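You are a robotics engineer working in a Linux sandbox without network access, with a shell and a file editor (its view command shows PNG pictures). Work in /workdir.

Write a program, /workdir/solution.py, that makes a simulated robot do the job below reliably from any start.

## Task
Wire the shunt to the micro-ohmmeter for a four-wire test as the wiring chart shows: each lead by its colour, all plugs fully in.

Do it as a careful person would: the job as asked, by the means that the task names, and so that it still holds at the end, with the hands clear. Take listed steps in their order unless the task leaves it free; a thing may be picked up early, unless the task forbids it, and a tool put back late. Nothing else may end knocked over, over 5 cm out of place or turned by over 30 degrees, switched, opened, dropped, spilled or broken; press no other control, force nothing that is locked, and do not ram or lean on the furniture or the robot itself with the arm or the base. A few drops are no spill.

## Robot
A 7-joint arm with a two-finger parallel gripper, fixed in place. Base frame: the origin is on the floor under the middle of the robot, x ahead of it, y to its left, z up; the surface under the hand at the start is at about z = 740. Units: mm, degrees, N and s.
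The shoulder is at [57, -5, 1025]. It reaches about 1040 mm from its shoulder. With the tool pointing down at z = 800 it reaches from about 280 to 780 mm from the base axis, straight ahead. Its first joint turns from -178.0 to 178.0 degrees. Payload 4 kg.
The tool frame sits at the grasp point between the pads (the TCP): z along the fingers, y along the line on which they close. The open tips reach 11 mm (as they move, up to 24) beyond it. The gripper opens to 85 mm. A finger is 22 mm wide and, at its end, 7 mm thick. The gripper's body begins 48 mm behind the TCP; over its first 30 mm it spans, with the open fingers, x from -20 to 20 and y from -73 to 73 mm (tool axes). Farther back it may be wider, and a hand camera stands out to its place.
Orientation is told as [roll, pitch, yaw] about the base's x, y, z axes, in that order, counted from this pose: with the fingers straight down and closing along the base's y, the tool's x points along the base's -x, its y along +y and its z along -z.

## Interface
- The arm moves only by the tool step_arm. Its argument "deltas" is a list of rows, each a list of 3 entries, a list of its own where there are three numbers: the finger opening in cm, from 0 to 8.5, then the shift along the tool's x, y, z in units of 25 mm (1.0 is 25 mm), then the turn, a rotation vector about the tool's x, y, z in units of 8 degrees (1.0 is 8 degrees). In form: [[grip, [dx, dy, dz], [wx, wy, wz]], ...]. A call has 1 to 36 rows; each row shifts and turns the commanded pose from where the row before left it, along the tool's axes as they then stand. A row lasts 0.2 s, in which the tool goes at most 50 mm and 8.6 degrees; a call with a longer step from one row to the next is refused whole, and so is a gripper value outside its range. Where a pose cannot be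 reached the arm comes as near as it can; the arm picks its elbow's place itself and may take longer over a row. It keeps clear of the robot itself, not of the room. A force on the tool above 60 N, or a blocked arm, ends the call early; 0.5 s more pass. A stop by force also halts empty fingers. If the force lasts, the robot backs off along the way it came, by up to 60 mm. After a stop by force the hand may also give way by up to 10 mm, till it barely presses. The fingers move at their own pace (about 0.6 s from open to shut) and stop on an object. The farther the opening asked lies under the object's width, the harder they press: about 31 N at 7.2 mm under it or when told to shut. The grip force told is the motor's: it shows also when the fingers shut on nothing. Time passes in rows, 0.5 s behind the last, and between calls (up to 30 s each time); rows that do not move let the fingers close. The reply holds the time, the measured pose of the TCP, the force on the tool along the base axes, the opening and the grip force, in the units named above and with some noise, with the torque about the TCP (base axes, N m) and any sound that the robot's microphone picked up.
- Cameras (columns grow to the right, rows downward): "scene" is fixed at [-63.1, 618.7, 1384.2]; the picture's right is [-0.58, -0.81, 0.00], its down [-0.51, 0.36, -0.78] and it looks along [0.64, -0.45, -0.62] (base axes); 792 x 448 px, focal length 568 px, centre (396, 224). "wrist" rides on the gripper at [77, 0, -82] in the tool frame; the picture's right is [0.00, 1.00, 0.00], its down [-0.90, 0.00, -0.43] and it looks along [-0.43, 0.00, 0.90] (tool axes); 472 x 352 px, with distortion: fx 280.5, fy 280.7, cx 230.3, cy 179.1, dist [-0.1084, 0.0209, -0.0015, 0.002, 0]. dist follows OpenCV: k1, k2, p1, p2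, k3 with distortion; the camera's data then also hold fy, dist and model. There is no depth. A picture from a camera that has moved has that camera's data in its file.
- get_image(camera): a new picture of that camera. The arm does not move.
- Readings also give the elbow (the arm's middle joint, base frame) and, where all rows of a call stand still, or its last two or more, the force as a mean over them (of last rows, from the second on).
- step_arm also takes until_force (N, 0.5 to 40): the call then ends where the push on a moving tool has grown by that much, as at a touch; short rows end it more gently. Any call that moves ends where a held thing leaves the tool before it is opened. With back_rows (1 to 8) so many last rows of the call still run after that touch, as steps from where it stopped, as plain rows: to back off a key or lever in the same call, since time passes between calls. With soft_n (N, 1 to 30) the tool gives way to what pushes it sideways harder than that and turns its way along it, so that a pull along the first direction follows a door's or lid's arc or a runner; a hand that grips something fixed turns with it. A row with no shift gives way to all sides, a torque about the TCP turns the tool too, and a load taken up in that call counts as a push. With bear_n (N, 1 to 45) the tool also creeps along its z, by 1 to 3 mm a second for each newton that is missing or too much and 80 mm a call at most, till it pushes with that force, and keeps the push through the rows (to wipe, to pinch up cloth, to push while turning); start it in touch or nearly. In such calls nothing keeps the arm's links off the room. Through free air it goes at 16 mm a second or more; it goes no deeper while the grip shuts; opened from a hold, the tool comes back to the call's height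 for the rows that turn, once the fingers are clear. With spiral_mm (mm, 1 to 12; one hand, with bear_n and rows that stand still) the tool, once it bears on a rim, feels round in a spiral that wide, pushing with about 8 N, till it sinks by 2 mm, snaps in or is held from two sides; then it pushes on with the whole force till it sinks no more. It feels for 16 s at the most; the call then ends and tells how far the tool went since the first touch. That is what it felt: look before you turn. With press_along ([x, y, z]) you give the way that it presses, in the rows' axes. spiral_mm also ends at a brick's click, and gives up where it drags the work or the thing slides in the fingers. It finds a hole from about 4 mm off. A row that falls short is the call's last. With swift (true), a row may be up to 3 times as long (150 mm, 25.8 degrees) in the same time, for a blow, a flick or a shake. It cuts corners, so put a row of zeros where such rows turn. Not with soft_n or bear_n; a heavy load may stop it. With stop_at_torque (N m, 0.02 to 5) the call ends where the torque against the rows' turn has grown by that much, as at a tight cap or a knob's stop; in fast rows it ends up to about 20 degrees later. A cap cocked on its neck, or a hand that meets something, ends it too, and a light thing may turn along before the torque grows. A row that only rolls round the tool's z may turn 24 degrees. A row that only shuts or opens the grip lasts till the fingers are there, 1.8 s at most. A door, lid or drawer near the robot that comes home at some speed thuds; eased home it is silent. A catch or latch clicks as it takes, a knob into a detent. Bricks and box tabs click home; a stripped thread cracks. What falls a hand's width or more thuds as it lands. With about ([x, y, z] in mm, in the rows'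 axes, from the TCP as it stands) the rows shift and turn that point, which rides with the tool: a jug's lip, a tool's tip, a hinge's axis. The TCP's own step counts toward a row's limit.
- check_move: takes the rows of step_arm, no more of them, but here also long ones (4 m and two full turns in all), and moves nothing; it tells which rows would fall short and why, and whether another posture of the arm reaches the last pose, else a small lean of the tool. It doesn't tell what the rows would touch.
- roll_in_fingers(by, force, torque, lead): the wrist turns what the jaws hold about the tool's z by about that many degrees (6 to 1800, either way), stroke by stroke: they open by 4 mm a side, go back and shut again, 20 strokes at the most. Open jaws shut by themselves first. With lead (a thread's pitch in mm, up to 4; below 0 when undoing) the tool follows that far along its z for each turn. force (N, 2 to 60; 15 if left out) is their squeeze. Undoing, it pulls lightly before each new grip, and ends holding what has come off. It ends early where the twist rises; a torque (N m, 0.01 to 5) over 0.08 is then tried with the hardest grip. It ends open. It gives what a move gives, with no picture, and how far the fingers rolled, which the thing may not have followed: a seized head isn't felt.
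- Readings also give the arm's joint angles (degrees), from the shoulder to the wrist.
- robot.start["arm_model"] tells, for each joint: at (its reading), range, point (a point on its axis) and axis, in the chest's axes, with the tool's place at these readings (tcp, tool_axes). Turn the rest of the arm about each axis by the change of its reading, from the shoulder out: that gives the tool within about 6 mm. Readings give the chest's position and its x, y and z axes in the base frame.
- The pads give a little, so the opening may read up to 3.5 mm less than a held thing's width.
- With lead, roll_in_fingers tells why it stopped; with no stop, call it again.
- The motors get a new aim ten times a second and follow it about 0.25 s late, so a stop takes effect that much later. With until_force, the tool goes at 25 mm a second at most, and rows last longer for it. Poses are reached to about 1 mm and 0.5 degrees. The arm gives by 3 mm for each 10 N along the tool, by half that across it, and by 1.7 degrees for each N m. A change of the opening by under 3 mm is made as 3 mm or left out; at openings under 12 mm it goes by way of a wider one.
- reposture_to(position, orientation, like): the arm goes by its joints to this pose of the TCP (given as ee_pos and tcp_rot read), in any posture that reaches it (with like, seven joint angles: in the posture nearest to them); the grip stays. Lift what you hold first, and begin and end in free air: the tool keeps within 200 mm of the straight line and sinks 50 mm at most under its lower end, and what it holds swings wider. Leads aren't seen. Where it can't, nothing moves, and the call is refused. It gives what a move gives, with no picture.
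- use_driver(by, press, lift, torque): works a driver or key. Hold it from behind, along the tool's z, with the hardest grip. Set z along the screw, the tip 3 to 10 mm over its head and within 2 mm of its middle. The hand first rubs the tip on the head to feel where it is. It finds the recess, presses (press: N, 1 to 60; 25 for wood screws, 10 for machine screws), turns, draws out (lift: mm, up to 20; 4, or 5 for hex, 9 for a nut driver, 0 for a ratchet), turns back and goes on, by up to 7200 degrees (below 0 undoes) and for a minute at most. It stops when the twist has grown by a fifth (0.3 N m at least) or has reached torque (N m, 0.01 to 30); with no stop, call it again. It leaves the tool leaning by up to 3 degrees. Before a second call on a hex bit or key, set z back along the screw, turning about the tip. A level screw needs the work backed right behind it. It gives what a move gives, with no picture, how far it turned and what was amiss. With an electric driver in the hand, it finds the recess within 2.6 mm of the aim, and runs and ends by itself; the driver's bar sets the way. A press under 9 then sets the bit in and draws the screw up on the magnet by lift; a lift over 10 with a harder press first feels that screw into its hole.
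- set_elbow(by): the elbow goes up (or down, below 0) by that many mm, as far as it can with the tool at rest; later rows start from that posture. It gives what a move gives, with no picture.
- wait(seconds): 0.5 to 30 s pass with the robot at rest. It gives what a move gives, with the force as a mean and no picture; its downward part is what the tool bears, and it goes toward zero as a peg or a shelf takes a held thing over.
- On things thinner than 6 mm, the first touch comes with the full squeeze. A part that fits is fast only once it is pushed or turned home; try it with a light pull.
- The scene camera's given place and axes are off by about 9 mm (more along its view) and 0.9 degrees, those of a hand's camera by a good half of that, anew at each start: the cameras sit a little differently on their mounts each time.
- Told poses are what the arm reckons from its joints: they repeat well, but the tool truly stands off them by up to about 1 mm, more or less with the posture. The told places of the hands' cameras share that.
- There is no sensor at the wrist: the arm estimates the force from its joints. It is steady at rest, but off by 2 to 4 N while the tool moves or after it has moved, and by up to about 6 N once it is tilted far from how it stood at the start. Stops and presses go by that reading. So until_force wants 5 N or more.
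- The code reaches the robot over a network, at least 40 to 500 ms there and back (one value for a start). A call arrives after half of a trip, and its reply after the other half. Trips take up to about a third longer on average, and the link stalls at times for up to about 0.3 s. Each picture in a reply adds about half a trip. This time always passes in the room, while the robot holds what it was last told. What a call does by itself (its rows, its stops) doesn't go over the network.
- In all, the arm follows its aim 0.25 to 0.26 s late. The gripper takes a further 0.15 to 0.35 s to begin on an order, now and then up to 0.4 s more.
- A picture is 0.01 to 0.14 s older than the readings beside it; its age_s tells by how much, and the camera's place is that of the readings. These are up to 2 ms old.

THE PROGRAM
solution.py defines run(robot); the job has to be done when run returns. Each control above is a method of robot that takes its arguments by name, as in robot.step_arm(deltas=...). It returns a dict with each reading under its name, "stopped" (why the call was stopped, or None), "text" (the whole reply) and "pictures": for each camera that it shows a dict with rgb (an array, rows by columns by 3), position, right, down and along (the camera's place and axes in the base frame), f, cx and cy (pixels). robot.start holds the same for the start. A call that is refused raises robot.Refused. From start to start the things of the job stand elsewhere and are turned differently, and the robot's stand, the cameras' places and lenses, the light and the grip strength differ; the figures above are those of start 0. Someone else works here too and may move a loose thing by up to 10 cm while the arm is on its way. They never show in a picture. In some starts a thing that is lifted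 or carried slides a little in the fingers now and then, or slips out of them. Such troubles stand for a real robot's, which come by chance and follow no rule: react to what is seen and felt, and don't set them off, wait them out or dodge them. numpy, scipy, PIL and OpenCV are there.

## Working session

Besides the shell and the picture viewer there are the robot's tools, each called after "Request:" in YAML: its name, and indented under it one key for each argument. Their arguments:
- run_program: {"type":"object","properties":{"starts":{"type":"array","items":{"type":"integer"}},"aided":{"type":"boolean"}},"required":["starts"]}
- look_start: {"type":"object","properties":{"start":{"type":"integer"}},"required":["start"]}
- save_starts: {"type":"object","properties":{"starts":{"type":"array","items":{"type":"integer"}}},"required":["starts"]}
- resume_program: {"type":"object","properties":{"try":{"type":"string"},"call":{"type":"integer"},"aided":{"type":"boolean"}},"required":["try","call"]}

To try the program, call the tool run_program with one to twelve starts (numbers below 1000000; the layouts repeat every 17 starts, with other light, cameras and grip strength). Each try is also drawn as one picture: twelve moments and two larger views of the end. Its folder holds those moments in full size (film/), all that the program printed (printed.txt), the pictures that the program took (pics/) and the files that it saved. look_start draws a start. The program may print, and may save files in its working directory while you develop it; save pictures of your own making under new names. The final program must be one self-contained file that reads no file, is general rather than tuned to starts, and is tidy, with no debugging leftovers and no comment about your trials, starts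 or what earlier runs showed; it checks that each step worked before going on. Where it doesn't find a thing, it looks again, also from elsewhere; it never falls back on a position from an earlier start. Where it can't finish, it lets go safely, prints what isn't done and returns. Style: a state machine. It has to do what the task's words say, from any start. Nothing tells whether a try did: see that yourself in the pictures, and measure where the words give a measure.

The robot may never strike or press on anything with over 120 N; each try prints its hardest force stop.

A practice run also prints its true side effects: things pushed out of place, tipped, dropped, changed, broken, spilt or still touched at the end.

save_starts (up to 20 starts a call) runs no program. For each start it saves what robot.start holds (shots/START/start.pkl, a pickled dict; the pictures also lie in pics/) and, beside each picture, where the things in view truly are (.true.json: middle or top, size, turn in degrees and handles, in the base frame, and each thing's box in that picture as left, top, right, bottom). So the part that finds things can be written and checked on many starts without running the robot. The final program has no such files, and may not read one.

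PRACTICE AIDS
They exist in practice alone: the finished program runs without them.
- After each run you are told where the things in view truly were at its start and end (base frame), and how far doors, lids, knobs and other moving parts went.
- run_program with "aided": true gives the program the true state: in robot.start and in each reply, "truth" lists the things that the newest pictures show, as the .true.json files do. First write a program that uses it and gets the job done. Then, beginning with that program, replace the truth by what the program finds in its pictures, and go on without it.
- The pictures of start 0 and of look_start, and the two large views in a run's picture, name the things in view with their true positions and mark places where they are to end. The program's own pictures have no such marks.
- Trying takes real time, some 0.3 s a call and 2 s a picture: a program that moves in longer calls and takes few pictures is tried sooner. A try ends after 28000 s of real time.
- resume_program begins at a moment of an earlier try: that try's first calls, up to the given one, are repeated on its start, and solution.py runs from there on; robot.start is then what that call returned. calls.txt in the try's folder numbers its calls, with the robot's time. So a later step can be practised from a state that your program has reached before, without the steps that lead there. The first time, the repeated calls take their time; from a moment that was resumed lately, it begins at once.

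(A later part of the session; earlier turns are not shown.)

```bash
cd /workdir/dev; cat mk.sh; wc -l p*.py dbg.py; cat p0_head.py p1_kit.py
```

```text
cd /workdir/dev; cat p0_head.py p1_kit.py p2_plug.py p3_hand.py p4_job.py dbg.py > ../solution.py; python3 -m py_compile ../solution.py
  151 p0_head.py
  108 p1_kit.py
  245 p2_plug.py
  235 p3_hand.py
  477 p4_job.py
   11 pj.py
   54 dbg.py
 1281 total
"""Wire the shunt to the micro-ohmmeter for a four-wire test.

The plugs lie flat and the sockets face up, so each plug is taken with the hand leaning one way
and pushed in with the hand leaning the other way. Units are mm, degrees and N, in the base frame.
"""
import collections
import math

import cv2
import numpy as np
from scipy import ndimage
from scipy.optimize import least_squares
from scipy.spatial.transform import Rotation

UP = np.array([0.0, 0.0, 1.0])
TABLE_Z = 740.0
BOARD_THICKNESS = 8.0

# The two instruments in their own frames: x along the row of sockets, y from the front to the
# back, the origin in the middle of the row at the level of the sockets' faces.
METER = dict(name="meter", height=55.0, sockets={"I+": -69.0, "I-": -23.0, "U+": 23.0, "U-": 69.0},
             boxes=[((-105, -43, -55), (105, 82, -4))])
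SHUNT = dict(name="shunt", height=31.0, sockets={"C1": -90.0, "P1": -35.0, "P2": 35.0, "C2": 90.0},
             boxes=[((-120, -36, -32), (120, 74, -4)), ((-100, 25, -5), (100, 65, 12))])
SHUNT_ON_BOARD = (145.0, 68.0)
BOARD_HALF = (360.0, 160.0)
CHART_FOOT, CHART_LEAN = 175.0, math.radians(33)

# A plug, in distances behind its pin's tip: the pin, then the barrel, then a taper to the cord.
PIN, GRIP_DEPTH, PLUG_LENGTH, RADIUS = 17.0, 36.0, 57.0, 6.5


# ---------------------------------------------------------------- geometry

def unit(v):
    v = np.asarray(v, float)
    return v / np.linalg.norm(v)


def turn(rotvec):
    return Rotation.from_rotvec(rotvec).as_matrix()


def turn_between(a, b):
    """The rotation vector that takes orientation a to b, in a's axes."""
    return Rotation.from_matrix(a.T @ b).as_rotvec()


def level(angle):
    """The horizontal unit vector at this angle (radians) from the base's x."""
    return np.array([math.cos(angle), math.sin(angle), 0.0])


def bearing(v):
    return math.atan2(v[1], v[0])


def hand_axes(heading, tilt):
    """Tool axes with the camera side toward heading and the fingers tilted that way from straight down."""
    h, t = level(bearing(heading)), math.radians(tilt)
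    z = math.sin(t) * h - math.cos(t) * UP
    x = math.cos(t) * h + math.sin(t) * UP
    return np.column_stack([x, np.cross(z, x), z])


class Instrument:
    """The meter or the shunt where it stands."""

    def __init__(self, model, origin, yaw):
        self.model, self.origin, self.yaw = model, np.array(origin, float), yaw
        self.axes = np.column_stack([level(yaw), level(yaw + math.pi / 2), UP])

    def at(self, local):
        return self.origin + np.asarray(local, float) @ self.axes.T

    def socket(self, name):
        return self.at([self.model["sockets"][name], 0, 0])

    def beside(self):
        """A point half way to where the other instrument should stand."""
        return self.at([140 if self.model is METER else -140, -30, 0])


# ---------------------------------------------------------------- cameras

class View:
    """A picture with the place of its camera."""

    def __init__(self, picture):
        self.rgb = np.ascontiguousarray(picture["rgb"]).astype(np.float32)
        left, _, right = np.linalg.svd(np.column_stack([picture["right"], picture["down"], picture["along"]]))
        self.told = np.array(picture["position"], float), left @ right
        self.position, self.axes = self.told
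        self.focal = np.array([picture["f"], picture.get("fy", picture["f"])], float)
        self.centre = np.array([picture["cx"], picture["cy"]], float)
        self.dist = np.array(picture.get("dist", np.zeros(5)), float)
        self.open = np.ones(self.rgb.shape[:2], np.float32)  # 0 where the hand hides the view
        self.colours = None
        self._rays = None

    def correct(self, error):
        """Apply the mount's error: a shift and a rotation vector in the camera's axes."""
        position, axes = self.told
        self.position, self.axes = position + axes @ error[:3], axes @ turn(error[3:])
        return self

    def project(self, points):
        q = (np.asarray(points, float) - self.position) @ self.axes
        depth = np.maximum(q[..., 2], 1e-3)
        x, y = np.clip(q[..., 0] / depth, -3, 3), np.clip(q[..., 1] / depth, -3, 3)
        k1, k2, p1, p2, k3 = self.dist
        r = x * x + y * y
        g = 1 + r * (k1 + r * (k2 + r * k3))
        return np.stack([x * g + 2 * p1 * x * y + p2 * (r + 2 * x * x),
                         y * g + p1 * (r + 2 * y * y) + 2 * p2 * x * y], -1) * self.focal + self.centre

    def rays(self):
        """The direction in which each pixel looks."""
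        if self._rays is None:
            pixels = np.indices(self.open.shape, float)[::-1].reshape(2, -1).T
            matrix = np.array([[self.focal[0], 0, self.centre[0]], [0, self.focal[1], self.centre[1]], [0, 0, 1]])
            flat = cv2.undistortPoints(np.ascontiguousarray(pixels)[:, None], matrix, self.dist)[:, 0]
            self._rays = np.column_stack([flat, np.ones(len(flat))]).reshape(*self.open.shape, 3)
        return self._rays @ self.axes.T

    def shows(self, points, margin=2):
        px = self.project(points)
        return np.all((px >= margin) & (px <= np.array(self.rgb.shape[1::-1]) - 1 - margin), -1)

    def sample(self, points, image=None):
        """The picture's values at these points in space."""
        px = self.project(points).astype(np.float32)
        grid = px.reshape(-1, px.shape[-2], 2) if px.ndim > 1 else px.reshape(1, 1, 2)
        image = self.rgb if image is None else image
        values = cv2.remap(image, grid, None, cv2.INTER_LINEAR, borderMode=cv2.BORDER_REPLICATE)
        return values.reshape(px.shape[:-1] + image.shape[2:])


def level_grid(centre, half, step):
    """A square of points on the horizontal plane through centre; x runs along the columns."""
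    ticks = np.arange(-half, half + step / 2, step)
    x, y = np.meshgrid(ticks, ticks)
    return np.asarray(centre, float) + np.stack([x, y, np.zeros_like(x)], -1)


def tints(rgb):
    """How red, yellow, blue and bright each value is, whatever the strength of the light."""
    r, g, b = np.moveaxis(np.log(np.asarray(rgb, np.float32) + 12), -1, 0)
    return dict(red=r - np.maximum(g, b), yellow=np.minimum(r, g) - b - 0.5 * np.abs(r - g),
                blue=b - (r + g) / 2, bright=(r + g + b) / 3)


# ---------------------------------------------------------------- finding the instruments

def spots(values, grid, step, count=25):
    """The places where a socket-sized spot stands out most from its surroundings."""
    response = cv2.GaussianBlur(values, None, 4 / step) - cv2.GaussianBlur(values, None, 12 / step)
    peaks = np.argwhere((response == ndimage.maximum_filter(response, int(16 / step))) & (response > 0.03))
    peaks = peaks[np.argsort(-response[tuple(peaks.T)])[:count]]
    return grid[tuple(peaks.T)]


def likeness(view, thing):
    """How well the picture agrees with the instrument standing there: from 0.1 up it does."""
    angles = np.arange(12) * math.pi / 6
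    ring = np.stack([np.cos(angles), np.sin(angles), 0 * angles], -1)
    sockets = np.array([thing.socket(name) for name in thing.model["sockets"]])[:, None]
    if not view.shows(sockets).all():
        return -1.0
    face = tints(view.sample(sockets + 5.5 * ring))
    around = tints(view.sample(sockets + 15 * ring - 5 * UP))
    gain = {key: np.median(face[key], 1) - np.median(around[key], 1) for key in face}
    if thing.model is METER:
        marks = [gain["red"][0], -gain["bright"][1], gain["yellow"][2], gain["blue"][3]]
        plate = tints(view.sample(thing.at([[x, 22, -5] for x in range(-90, 91, 6)])))
        front = tints(view.sample(thing.at([[x, -48, -40] for x in range(-90, 91, 6)])))
        stains = np.maximum(np.maximum(plate["red"], plate["yellow"]), plate["blue"])
        plain = 0.35 - np.percentile(stains, 95) + np.median(stains)
        return float(min(np.min(marks), plain, np.median(plate["bright"]) - np.median(front["bright"])))
    brass = tints(view.sample(thing.at([[x, 38, 8] for x in (-88, -60, -45, 45, 60, 88)])))
    brown = np.median(around["red"])
    return float(min(np.min(gain["bright"]), np.median(brass["yellow"]), 4 * brown))


def find_instrument(view, model, centre, half):
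    """The meter or the shunt within half of centre, or None. Its outer sockets give the candidates."""
    step = 2.5
    grid = level_grid([centre[0], centre[1], TABLE_Z + BOARD_THICKNESS + model["height"]], half, step)
    tint = tints(view.sample(grid))
    inside = view.shows(grid)
    keys, count = (("red", "blue"), 40) if model is METER else (("bright", "bright"), 80)
    firsts, lasts = (spots(np.where(inside, tint[key], np.median(tint[key])), grid, step, count) for key in keys)
    span = 2 * max(model["sockets"].values())
    best, best_score = None, 0.1
    for first in firsts:
        for last in lasts[np.abs(np.linalg.norm(lasts - first, axis=1) - span) < 0.07 * span]:
            thing = Instrument(model, (first + last) / 2, bearing(last - first))
            score = likeness(view, thing)
            if score > best_score:
                best, best_score = thing, score
    return best


def find_hole(view, guess, reach):
    """The middle of the socket's hole within reach of guess, on its level, or None.

    The hole is the point from which the brightness rises in every direction at the hole's radius.
    """
    step, pad = 0.25, 16
    grid = level_grid(guess, reach + pad * step, step)
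    if not view.shows(level_grid(guess, 6, 6)).all():
        return None
    light = cv2.GaussianBlur(view.sample(grid).mean(-1), None, 0.3 / step)
    slope_y, slope_x = np.gradient(light, step)
    y, x = np.mgrid[-pad:pad + 1, -pad:pad + 1] * step
    radius = np.maximum(np.hypot(x, y), step)
    rises = []
    for angle in np.arange(6) * math.pi / 3:
        sector = np.exp(-0.5 * ((radius - 2.0) / 0.4) ** 2 + 4 * np.cos(np.arctan2(y, x) - angle))
        sector /= sector.sum() * radius
        rises.append(cv2.filter2D(slope_x, -1, sector * x) + cv2.filter2D(slope_y, -1, sector * y))
    least, rise = np.min(rises, 0), np.mean(rises, 0)
    inner = least[pad:-pad, pad:-pad]
    row, col = np.array(np.unravel_index(np.argmax(inner), inner.shape)) + pad
    if least[row, col] < max(5.0, 0.45 * rise[row, col]):
        return None
    row, col = np.array([row, col]) - 3 + np.unravel_index(np.argmax(rise[row - 3:row + 4, col - 3:col + 4]), (7, 7))
    shift = [peak_offset(rise[row, col - 1:col + 2]), peak_offset(rise[row - 1:row + 2, col]), 0]
    return grid[row, col] + step * np.array(shift)


def peak_offset(three):
    """Where the parabola through three values has its top, in steps from the middle one."""
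    bend = three[0] - 2 * three[1] + three[2]
    return float(np.clip((three[0] - three[2]) / (2 * bend), -1, 1)) if bend < 0 else 0.0


def calibrate(sightings, things):
    """Fit the hand camera's mount error and the instruments' places to the holes seen in several views.

    A sighting is (view, index of the instrument, socket, pixel). Gives the error, the instruments
    and each sighting's misfit in pixels.
    """
    def unpack(x):
        return [Instrument(t.model, x[6 + 4 * i:9 + 4 * i], x[9 + 4 * i]) for i, t in enumerate(things)]

    def misfits(x):
        placed = unpack(x)
        for view in {s[0] for s in sightings}:
            view.correct(x[:6])
        seen = [(view.project(placed[i].socket(name)) - pixel) / 0.3 for view, i, name, pixel in sightings]
        return np.concatenate(seen + [x[:3] / 5, x[3:6] / 0.01])

    start = np.concatenate([np.zeros(6)] + [[*t.origin, t.yaw] for t in things])
    scale = np.array([1, 1, 1, 0.005, 0.005, 0.005] + [1, 1, 1, 0.01] * len(things))
    fit = least_squares(misfits, start, x_scale=scale)
    fit = least_squares(misfits, fit.x, x_scale=scale, loss="soft_l1", f_scale=2)
    return fit.x[:6], unpack(fit.x), 0.3 * np.linalg.norm(misfits(fit.x)[:-6].reshape(-1, 2), axis=1)
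```

```bash
cd /workdir/dev; cat p2_plug.py p3_hand.py
```

```text
# ---------------------------------------------------------------- the kit as a whole

def box_distance(points, low, high):
    gap = np.maximum(np.asarray(low) - points, points - np.asarray(high))
    return np.linalg.norm(np.maximum(gap, 0), axis=-1) + np.minimum(gap.max(-1), 0)


def segment_distance(points, a, b):
    share = np.clip((points - a) @ (b - a) / ((b - a) @ (b - a)), 0, 1)
    return np.linalg.norm(points - a - share[..., None] * (b - a), axis=-1)


class Kit:
    """The board with the instruments on it and the chart behind it. The origin is the middle of its top."""

    def __init__(self, meter, shunt):
        self.things = meter, shunt
        self.axes = shunt.axes
        self.right, self.back = self.axes[:, 0], self.axes[:, 1]
        self.origin = shunt.at([-SHUNT_ON_BOARD[0], -SHUNT_ON_BOARD[1], -SHUNT["height"]])
        self.z = self.origin[2]

    def at(self, local):
        return self.origin + np.asarray(local, float) @ self.axes.T

    def local(self, points):
        return (np.asarray(points, float) - self.origin) @ self.axes

    def socket(self, name):
        return next(t.socket(name) for t in self.things if name in t.model["sockets"])

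    def distance(self, points, plugs=()):
        """How far each point is from the instruments, the chart and these plugs."""
        points = np.asarray(points, float)
        gaps = [box_distance((points - t.origin) @ t.axes, *box) for t in self.things for box in t.model["boxes"]]
        local = self.local(points)
        gaps.append((CHART_FOOT - local[..., 1]) * math.cos(CHART_LEAN) + local[..., 2] * math.sin(CHART_LEAN))
        gaps += [segment_distance(points, p.at(PIN + 3), p.at(PLUG_LENGTH)) - RADIUS for p in plugs]
        return np.min(gaps, 0)

    def floor(self, point):
        """The height of what lies under this point."""
        heights = [self.z if np.all(np.abs(self.local(point)[:2]) < BOARD_HALF) else self.z - BOARD_THICKNESS]
        for thing in self.things:
            local = ((point - thing.origin) @ thing.axes)[:2]
            heights += [thing.origin[2] + high[2] for low, high in thing.model["boxes"]
                        if np.all(local > low[:2]) and np.all(local < high[:2])]
        return max(heights)

    def bare_board(self):
        """Points on the board in front of the instruments."""
        return self.at([[x, y, 0] for x in range(-340, 341, 10) for y in range(-150, 11, 10)])


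# ---------------------------------------------------------------- finding plugs

def plug_radius(depth):
    """The radius of the coloured part at this distance behind the pin's tip."""
    return np.interp(depth, [45, 50, PLUG_LENGTH, PLUG_LENGTH + 1], [RADIUS, 3.5, 2.6, 1.9])


class Plug:
    """A plug: the point of its axis at which it is gripped, and the way that its pin points."""

    def __init__(self, colour, middle, axis, score=0.0):
        self.colour, self.middle, self.axis, self.score = colour, np.array(middle, float), unit(axis), score

    def at(self, depth):
        return self.middle + np.multiply.outer(GRIP_DEPTH - np.asarray(depth, float), self.axis)

    def moved(self, position, axes):
        """This plug, given in a frame, with that frame put at a pose."""
        return Plug(self.colour, position + axes @ self.middle, axes @ self.axis)

    def seen_from(self, position, axes):
        return Plug(self.colour, (self.middle - position) @ axes, self.axis @ axes)

    def agreement(self, view):
        return float(plug_scores(view, self.colour, self.middle[None], self.axis[None])[0])


def colour_maps(rgb, board_colour, scale):
    """For each lead's colour, how much each pixel has of it (0 to 1). scale is in pixels per mm.

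    Colours are judged against the board's. Black is what is narrow, dark and without tint.
    """
    def above(value, edge, width):
        return np.clip(0.5 + (value - edge) / width, 0, 1)

    rgb = (rgb * (np.array([150, 160, 165]) / board_colour)).astype(np.float32)
    tint = tints(rgb)
    stain = cv2.blur(np.maximum(np.maximum(tint["red"], tint["yellow"]), tint["blue"]), (3, 3))
    light = rgb.mean(-1)
    disc = cv2.getStructuringElement(cv2.MORPH_ELLIPSE, (2 * int(11 * scale) + 1,) * 2)
    ground = np.minimum(cv2.morphologyEx(cv2.blur(light, (3, 3)), cv2.MORPH_CLOSE, disc), 160)
    dark = above((ground - light) / np.maximum(ground - 40, 30), 0.6, 0.5)
    maps = dict(red=above(tint["red"], 0.5, 0.6), yellow=above(tint["yellow"], 0.45, 0.7),
                blue=above(tint["blue"], 0.42, 0.4), black=dark * above(-stain, -0.3, 0.15))
    return {colour: values.astype(np.float32) for colour, values in maps.items()}


# Where a plug's colour is expected and where it isn't, as (distance behind the tip, offset across).
PLUG_MARKS = dict(
    barrel=[(s, w) for s in (20, 25, 30, 35, 40, 44) for w in (-4, 0, 4)],
    tail=[(s, 0) for s in (48, 51, 54)],
    sides=[(s, w) for s in (20, 26, 32, 38, 44) for w in (-9.5, 9.5)],
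    front=[(s, w) for s in (10, 13) for w in (-4, 0, 4)],
    neck=[(s, w) for s in (52, 55, 58) for w in (-6, 6)])


def plug_scores(view, colour, middles, axes):
    """How well a plug at each of these poses agrees with the picture: 1 at best, under 0.5 badly."""
    across = np.cross(axes, middles - view.position)
    across /= np.linalg.norm(across, axis=-1, keepdims=True)
    share = {}
    for part, marks in PLUG_MARKS.items():
        depth, offset = np.array(marks, float).T
        points = middles[:, None] + (GRIP_DEPTH - depth)[:, None] * axes[:, None] + offset[:, None] * across[:, None]
        seen = view.sample(points, view.open) * view.shows(points)
        doubt = 0.3 * (1 - seen)
        share[part] = np.mean(seen * view.sample(points, view.colours[colour]) + doubt, 1)
    return (0.75 * share["barrel"] + 0.25 * share["tail"]
            - 0.7 * share["sides"] - 0.5 * share["front"] - 0.4 * share["neck"])


def barrel_share(view, plug, board_colour):
    """How much of the plug's colour shows at the end of its barrel that has less of it."""
    across = unit(np.cross(plug.axis, plug.middle - view.position))
    points = plug.at(np.arange(19, 43, 2))[:, None] + np.array([-3, 0, 3])[:, None] * across
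    if plug.colour == "black":
        values = view.sample(points).max(-1) < 0.45 * board_colour.mean()
    else:
        values = view.sample(points, view.colours[plug.colour])
    values = values * view.shows(points) * view.sample(points, view.open)
    return min(values[:4].mean(), values[4:].mean())


def find_plugs(view, colour, centre, half):
    """The plugs of this colour that lie at about the level of centre, the likeliest first."""
    grid = level_grid(centre, half, 1.5)
    values = view.sample(grid, view.colours[colour] * view.open) * view.shows(grid)
    thick = cv2.GaussianBlur(values, None, 2.5) - cv2.GaussianBlur(values, None, 8)
    peaks = np.argwhere((thick == ndimage.maximum_filter(thick, 9)) & (thick > 0.25))
    tries = [(level(a), along, aside) for a in np.radians(np.arange(0, 360, 7.5))
             for along in range(-12, 13, 2) for aside in (-1.5, 0, 1.5)]
    axes = np.array([axis for axis, _, _ in tries])
    shifts = np.array([along * axis + aside * np.cross(UP, axis) for axis, along, aside in tries])
    found = []
    for peak in peaks[np.argsort(-thick[tuple(peaks.T)])[:30]]:
        middles = grid[tuple(peak)] + shifts
        scores = plug_scores(view, colour, middles, axes)
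        best = np.argmax(scores)
        found.append(Plug(colour, middles[best], axes[best], scores[best]))
    plugs = []
    for plug in sorted(found, key=lambda p: -p.score):
        if plug.score > 0.3 and all(np.linalg.norm(plug.middle - p.middle) > 14 for p in plugs):
            plugs.append(plug)
    return plugs


def outline_distance(plug, origin, rays):
    """How far each ray passes outside the plug's coloured part (below 0: through it), and at which depth."""
    slant = rays @ plug.axis
    flat = rays - slant[:, None] * plug.axis
    size = np.maximum(np.linalg.norm(flat, axis=1), 1e-6)
    flat /= size[:, None]
    gap = plug.middle - origin
    aside = np.cross(flat, plug.axis) @ gap
    depth = GRIP_DEPTH + gap @ plug.axis - (flat @ gap) * slant / size
    chord = np.sqrt(np.maximum(RADIUS ** 2 - aside ** 2, 1.0))
    distances = []
    for t in np.linspace(-1, 1, 5)[:, None] * chord:
        s = depth - t * slant / size
        distances.append(np.maximum(np.hypot(aside, t) - plug_radius(s), PIN - s))
    return np.min(distances, 0), depth


def fit_plug(views, plug, posed, count, spreads=(1.5, 0.0)):
    """Fit a plug's outline to the pictures. posed(x) gives the plug and its penalties for count numbers x."""
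    x = np.zeros(count + 1)
    for spread in spreads:
        guess, patches = posed(x[1:])[0], []
        for view in views:
            scale = view.focal[0] / max((guess.middle - view.position) @ view.axes[:, 2], 30)
            ends = view.project(guess.at([PIN, PLUG_LENGTH]))
            low = np.maximum(ends.min(0) - 14 * scale, 0).astype(int)
            high = np.maximum(ends.max(0) + 14 * scale, 0).astype(int)
            window = np.s_[low[1]:high[1], low[0]:high[0]]
            rays = view.rays()[window].reshape(-1, 3)
            distance, depth = outline_distance(guess, view.position, rays)
            use = (np.abs(distance) < 2.5 + 2 * spread) & (depth < PLUG_LENGTH) & (view.open[window].ravel() > 0.5)
            values = view.colours[plug.colour]
            values = cv2.GaussianBlur(values, None, spread * scale) if spread else values
            patches.append((view.position, rays[use], values[window].ravel()[use], math.hypot(0.35 / scale, 0.6 * spread)))

        def misfits(x):
            trial, penalties = posed(x[1:])
            errors = [0.5 - 0.5 * np.tanh((outline_distance(trial, origin, rays)[0] - x[0]) / (2 * blur)) - values
                      for origin, rays, values, blur in patches]
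            return np.concatenate(errors + [penalties, [x[0]]])

        x = least_squares(misfits, x, loss="soft_l1", f_scale=0.3, max_nfev=25).x
    fitted = posed(x[1:])[0]
    fitted.score = np.mean([fitted.agreement(view) for view in views])
    return fitted


def fit_free_plug(views, plug):
    """The plug's whole pose from two or more pictures."""
    side = unit(np.cross(UP, plug.axis) + [1e-6, 0, 0])
    over = np.cross(plug.axis, side)

    def posed(x):
        return Plug(plug.colour, plug.middle + x[:3], plug.axis + (x[3] * side + x[4] * over) / 20), 0.03 * x

    return fit_plug(views, plug, posed, 5)


def fit_flat_plug(views, plug, z):
    """The pose of a plug that lies level with its axis at height z."""
    def posed(x):
        middle = [plug.middle[0] + x[0], plug.middle[1] + x[1], z]
        return Plug(plug.colour, middle, level(bearing(plug.axis) + x[2] / 20)), 0.03 * x

    return fit_plug(views, plug, posed, 3)


def place_along_ray(first, views, plug, floor):
    """Settle the height and the slope of a plug that was seen in the first picture only."""
    def lifted(point, z):
        ray = point - first.position
        return first.position + ray * (z - first.position[2]) / ray[2]

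    middles, axes = [], []
    for z in floor + np.arange(-4, 110, 2.0):
        for rise in range(-24, 25, 4):
            front, rear = lifted(plug.at(PIN), z + rise / 2), lifted(plug.at(45), z - rise / 2)
            axes += [unit(front - rear)] * 3
            middles += [front - (GRIP_DEPTH - PIN + shift) * axes[-1] for shift in (-3, 0, 3)]
    middles, axes = np.array(middles), np.array(axes)
    scores = np.mean([plug_scores(view, plug.colour, middles, axes) for view in views], 0)
    best = np.argmax(scores - 0.1 * np.abs(axes[:, 2]))
    return Plug(plug.colour, middles[best], axes[best], scores[best])


# ---------------------------------------------------------------- the hand

FINGER_REACH, FINGER_HALF_WIDTH = 23.7, 11.0  # of nearly shut fingers, from the TCP


def hand_parts(opening):
    """The hand as frustums in the tool frame, each given by its eight corners."""
    def part(*ends):
        return np.array([[[[x, y, z] for x in xs] for y in ys] for z, xs, ys in ends], float)

    pad = opening / 2
    drop = math.sqrt(57 ** 2 - (pad - 5) ** 2) - 57
    tip, wide, link = FINGER_REACH + drop, (-FINGER_HALF_WIDTH, FINGER_HALF_WIDTH), (-14, 14)
    knuckle = max(63, pad + 32)
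    finger = [part((tip, wide, (pad, pad + 7)), (tip - 12, wide, (pad, pad + 12))),
              part((tip - 12, wide, (pad, pad + 12)), (tip - 38, wide, (pad, pad + 14))),
              part((tip - 38, link, (pad, pad + 16)), (tip - 48, link, (pad, pad + 32))),
              part((tip - 48, link, (pad, pad + 32)), (-66, link, (10, knuckle)))]
    body = [part((-48, (-20, 20), (-30, 30)), (-66, (-20, 20), (-40, 40))),
            part((-66, (-20, 20), (-knuckle, knuckle)), (-85, (-25, 25), (-knuckle, knuckle))),
            part((-85, (-38, 38), (-40, 40)), (-240, (-45, 45), (-45, 45))),
            part((-95, (-58, -38), (-22, 22)), (-135, (-58, -38), (-22, 22))),
            part((-145, (38, 80), (-48, 48)), (-180, (38, 80), (-48, 48)))]
    camera = np.array([[[[77 - 0.9 * down + 0.43 * back, y, -82 - 0.43 * down - 0.9 * back] for down in (-20, 20)]
                        for y in (-24, 24)] for back in (0, 25)])
    return finger + [p * [1, -1, 1] for p in finger] + body + [camera]


def hand_points(opening):
    """Points all over the hand's surface, in the tool frame."""
    points = []
    for corners in hand_parts(opening):
        counts = [int(np.linalg.norm(np.diff(corners, axis=i), axis=-1).max() / 7) + 2 for i in range(3)]
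        a, b, c = (np.linspace([1, 0], [0, 1], n) for n in counts)
        block = np.einsum("ai,bj,ck,ijkd->abcd", a, b, c, corners)
        skin = np.ones(counts, bool)
        skin[1:-1, 1:-1, 1:-1] = False
        points.append(block[skin])
    return np.concatenate(points)


def hide_fingers(view, pose, opening):
    """Mark the part of a hand camera's picture that the fingers cover."""
    for corners in hand_parts(opening)[:8]:
        pixels = view.project(pose[0] + corners.reshape(-1, 3) @ pose[1].T)
        cv2.fillConvexPoly(view.open, cv2.convexHull(np.round(pixels).astype(np.int32)), 0.0)
    view.open = cv2.erode(view.open, np.ones((3, 3)))


def grasp_pose(plug, tilt, roll=0.0, side=1):
    """The hand's pose for taking a plug, with the fingers' lowest corner just clear of what it lies on.

    The hand leans back by tilt along the plug, over the cord (side 1) or over the pin (side -1),
    and is rolled round the plug by roll.
    """
    ahead, bite = side * plug.axis, 5.6 - 0.25 * abs(roll)
    over = turn(ahead * math.radians(roll)) @ unit(UP - ahead[2] * ahead)
    sin, cos = math.sin(math.radians(tilt)), math.cos(math.radians(tilt))
    z, x = sin * ahead - cos * over, cos * ahead + sin * over
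    axes = np.column_stack([x, np.cross(z, x), z])
    forward = min(bite * cos / max(sin, 1e-6), 2 * FINGER_HALF_WIDTH * cos)
    corner = plug.middle - bite * over - (forward - bite * sin / cos) / 2 * ahead
    if side < 0 or tilt < 25:
        corner = corner + 5 * plug.axis
    return corner - axes @ [-FINGER_HALF_WIDTH, 0, FINGER_REACH], axes


# ---------------------------------------------------------------- the arm

RPY_ZERO = np.diag([-1.0, 1.0, -1.0])


class Trouble(Exception):
    """A step didn't work."""


def wrapped(angle):
    return (angle + math.pi) % (2 * math.pi) - math.pi


def raised(pose, by):
    return pose[0] + by * UP, pose[1]


def heading_of(pose):
    """The horizontal direction in which the hand's camera side faces."""
    return unit(np.cross(UP, pose[1][:, 1]))


def swing(pose):
    """The camera side's heading, counted from straight away from the robot. The wrist can't pass 180."""
    return wrapped(bearing(heading_of(pose)) - bearing(pose[0]))


def in_steps(poses, mm, degrees):
    """The path through the poses, cut into steps. The hand turns the way that the wrist can follow."""
    path = [poses[0]]
    for start, goal in zip(poses, poses[1:]):
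        yaw = swing(goal) - swing(start) + wrapped(bearing(goal[0]) - bearing(start[0]))
        lean = turn_between(turn(yaw * UP) @ start[1], goal[1])
        angle = math.degrees(np.linalg.norm(yaw * UP + goal[1] @ lean))
        count = max(1, math.ceil(np.linalg.norm(goal[0] - start[0]) / mm), math.ceil(angle / degrees))
        path += [(start[0] + share * (goal[0] - start[0]), turn(share * yaw * UP) @ start[1] @ turn(share * lean))
                 for share in np.arange(1, count + 1) / count]
    return path


class Arm:
    """Moves the hand by poses, each a (position, axes) pair."""

    def __init__(self, robot):
        self.robot = robot
        self.model = robot.start["arm_model"]
        self.chest = np.array(robot.start["chest position"], float)
        self.grip = min(85.0, robot.start["opening"])
        self.snapped = False
        self.read(robot.start)

    def read(self, reply):
        self.position = np.array(reply["ee_pos"], float)
        self.axes = Rotation.from_euler("xyz", reply["tcp_rot"], degrees=True).as_matrix() @ RPY_ZERO
        self.opening, self.joints = reply["opening"], np.array(reply["joint angles"], float)
        self.force, self.stopped = np.array(reply["wrist_force"], float), reply["stopped"]
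        self.snapped |= any(line.startswith("heard") and "snap" in line for line in reply["text"].splitlines())

    @property
    def pose(self):
        return self.position, self.axes

    def shifted(self, shift):
        return self.position + shift, self.axes

    def miss(self, pose):
        """How far the hand is from a pose, a degree counting as a millimetre."""
        return np.linalg.norm(pose[0] - self.position) + math.degrees(np.linalg.norm(turn_between(self.axes, pose[1])))

    def rows(self, poses, mm, degrees):
        path = in_steps([self.pose, *poses], mm, degrees)
        return [[self.grip / 10, ((b[0] - a[0]) @ a[1] / 25).tolist(), (np.degrees(turn_between(a[1], b[1])) / 8).tolist()]
                for a, b in zip(path, path[1:])]

    def rest_rows(self, count):
        return [[self.grip / 10, [0, 0, 0], [0, 0, 0]]] * count

    def step(self, rows, **options):
        try:
            self.read(self.robot.step_arm(deltas=rows, **options))
        except self.robot.Refused as refusal:
            raise Trouble("a move was refused: %s" % refusal)

    def follow(self, poses, mm=35, degrees=7.5, **options):
        """Go through the poses. False if the call was stopped on the way."""
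        rows = self.rows(poses, mm, degrees) + ([] if options else self.rest_rows(1))
        for first in range(0, len(rows), 36):
            self.step(rows[first:first + 36], **options)
            if self.stopped:
                return False
        return True

    def go(self, *poses, **options):
        """Go through the poses and make sure of having arrived."""
        if not self.follow(poses, **options):
            raise Trouble("a move was stopped: " + self.stopped)
        if self.miss(poses[-1]) > 2.5:
            self.follow(poses[-1:], **options)
        if self.miss(poses[-1]) > 6:
            raise Trouble("the hand didn't get to its place")

    def can_follow(self, poses):
        try:
            reply = self.robot.check_move(deltas=self.rows(poses, 400, 30))
        except self.robot.Refused:
            return False
        return "short" not in reply["text"]

    def touch_down(self, depth):
        """Sink by up to depth. True if something was met."""
        return not self.follow([self.shifted(-depth * UP)], mm=1.5, until_force=6)

    def nudge(self, shift):
        self.step(self.rows([self.shifted(shift)], 45, 8) + self.rest_rows(2))

        self.grip = opening
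        self.step(self.rest_rows(2))

    def press(self, force, depth):
        """Push straight down till something snaps in, with up to this force and by up to depth; then ease off."""
        start, idle, asked = self.position, self.force, np.zeros(3)
        for _ in range(25):
            load, was_snapped = self.force - idle, self.snapped
            if load[2] > force or start[2] - self.position[2] > depth:
                break
            shift = 0.3 * load * [1, 1, 0] - 3 * UP
            self.nudge(shift)
            if self.stopped:
                return
            asked += shift
            if was_snapped:
                break
        self.nudge(self.position - start - asked)

    def is_held_sideways(self):
        """Whether the thing in the fingers keeps the hand from moving to either side."""
        across, places = self.axes[:, 1], []
        for mm in (4, -8, 4):
            self.nudge(mm * across)
            places.append(self.position @ across)
        note("sideways", places[0] - places[1])
        return places[0] - places[1] < 5

    def tool_pose(self, joints):
        """Forward kinematics."""
        model, axes, position = self.model, np.eye(3), self.chest
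        spins = turn(np.array(model["axis"]) * np.radians(joints - model["at"])[:, None])
        for point, spin in zip(np.array(model["point"]), spins):
            position, axes = position + axes @ (point - spin @ point), axes @ spin
        return position + axes @ model["tcp"], axes @ np.array(model["tool_axes"]).T

    def straighten(self, pose):
        """Take this pose with the elbow over the hand, unless the arm stands so already. It needs free air."""
        def misfits(joints):
            position, axes = self.tool_pose(joints)
            return np.concatenate([position - pose[0], 200 * turn_between(axes, pose[1]), [0.1 * joints[2]]])

        seed = [math.degrees(bearing(pose[0])), 30, 0, 90, 0, 60, -math.degrees(swing(pose))]
        like = least_squares(misfits, np.array(seed)).x
        if np.abs(like - self.joints).max() > 20:
            orientation = Rotation.from_matrix(pose[1] @ RPY_ZERO).as_euler("xyz", degrees=True)
            try:
                self.read(self.robot.reposture_to(position=pose[0].tolist(), orientation=orientation.tolist(),
                                                  like=like.tolist()))
            except self.robot.Refused:
                pass
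```

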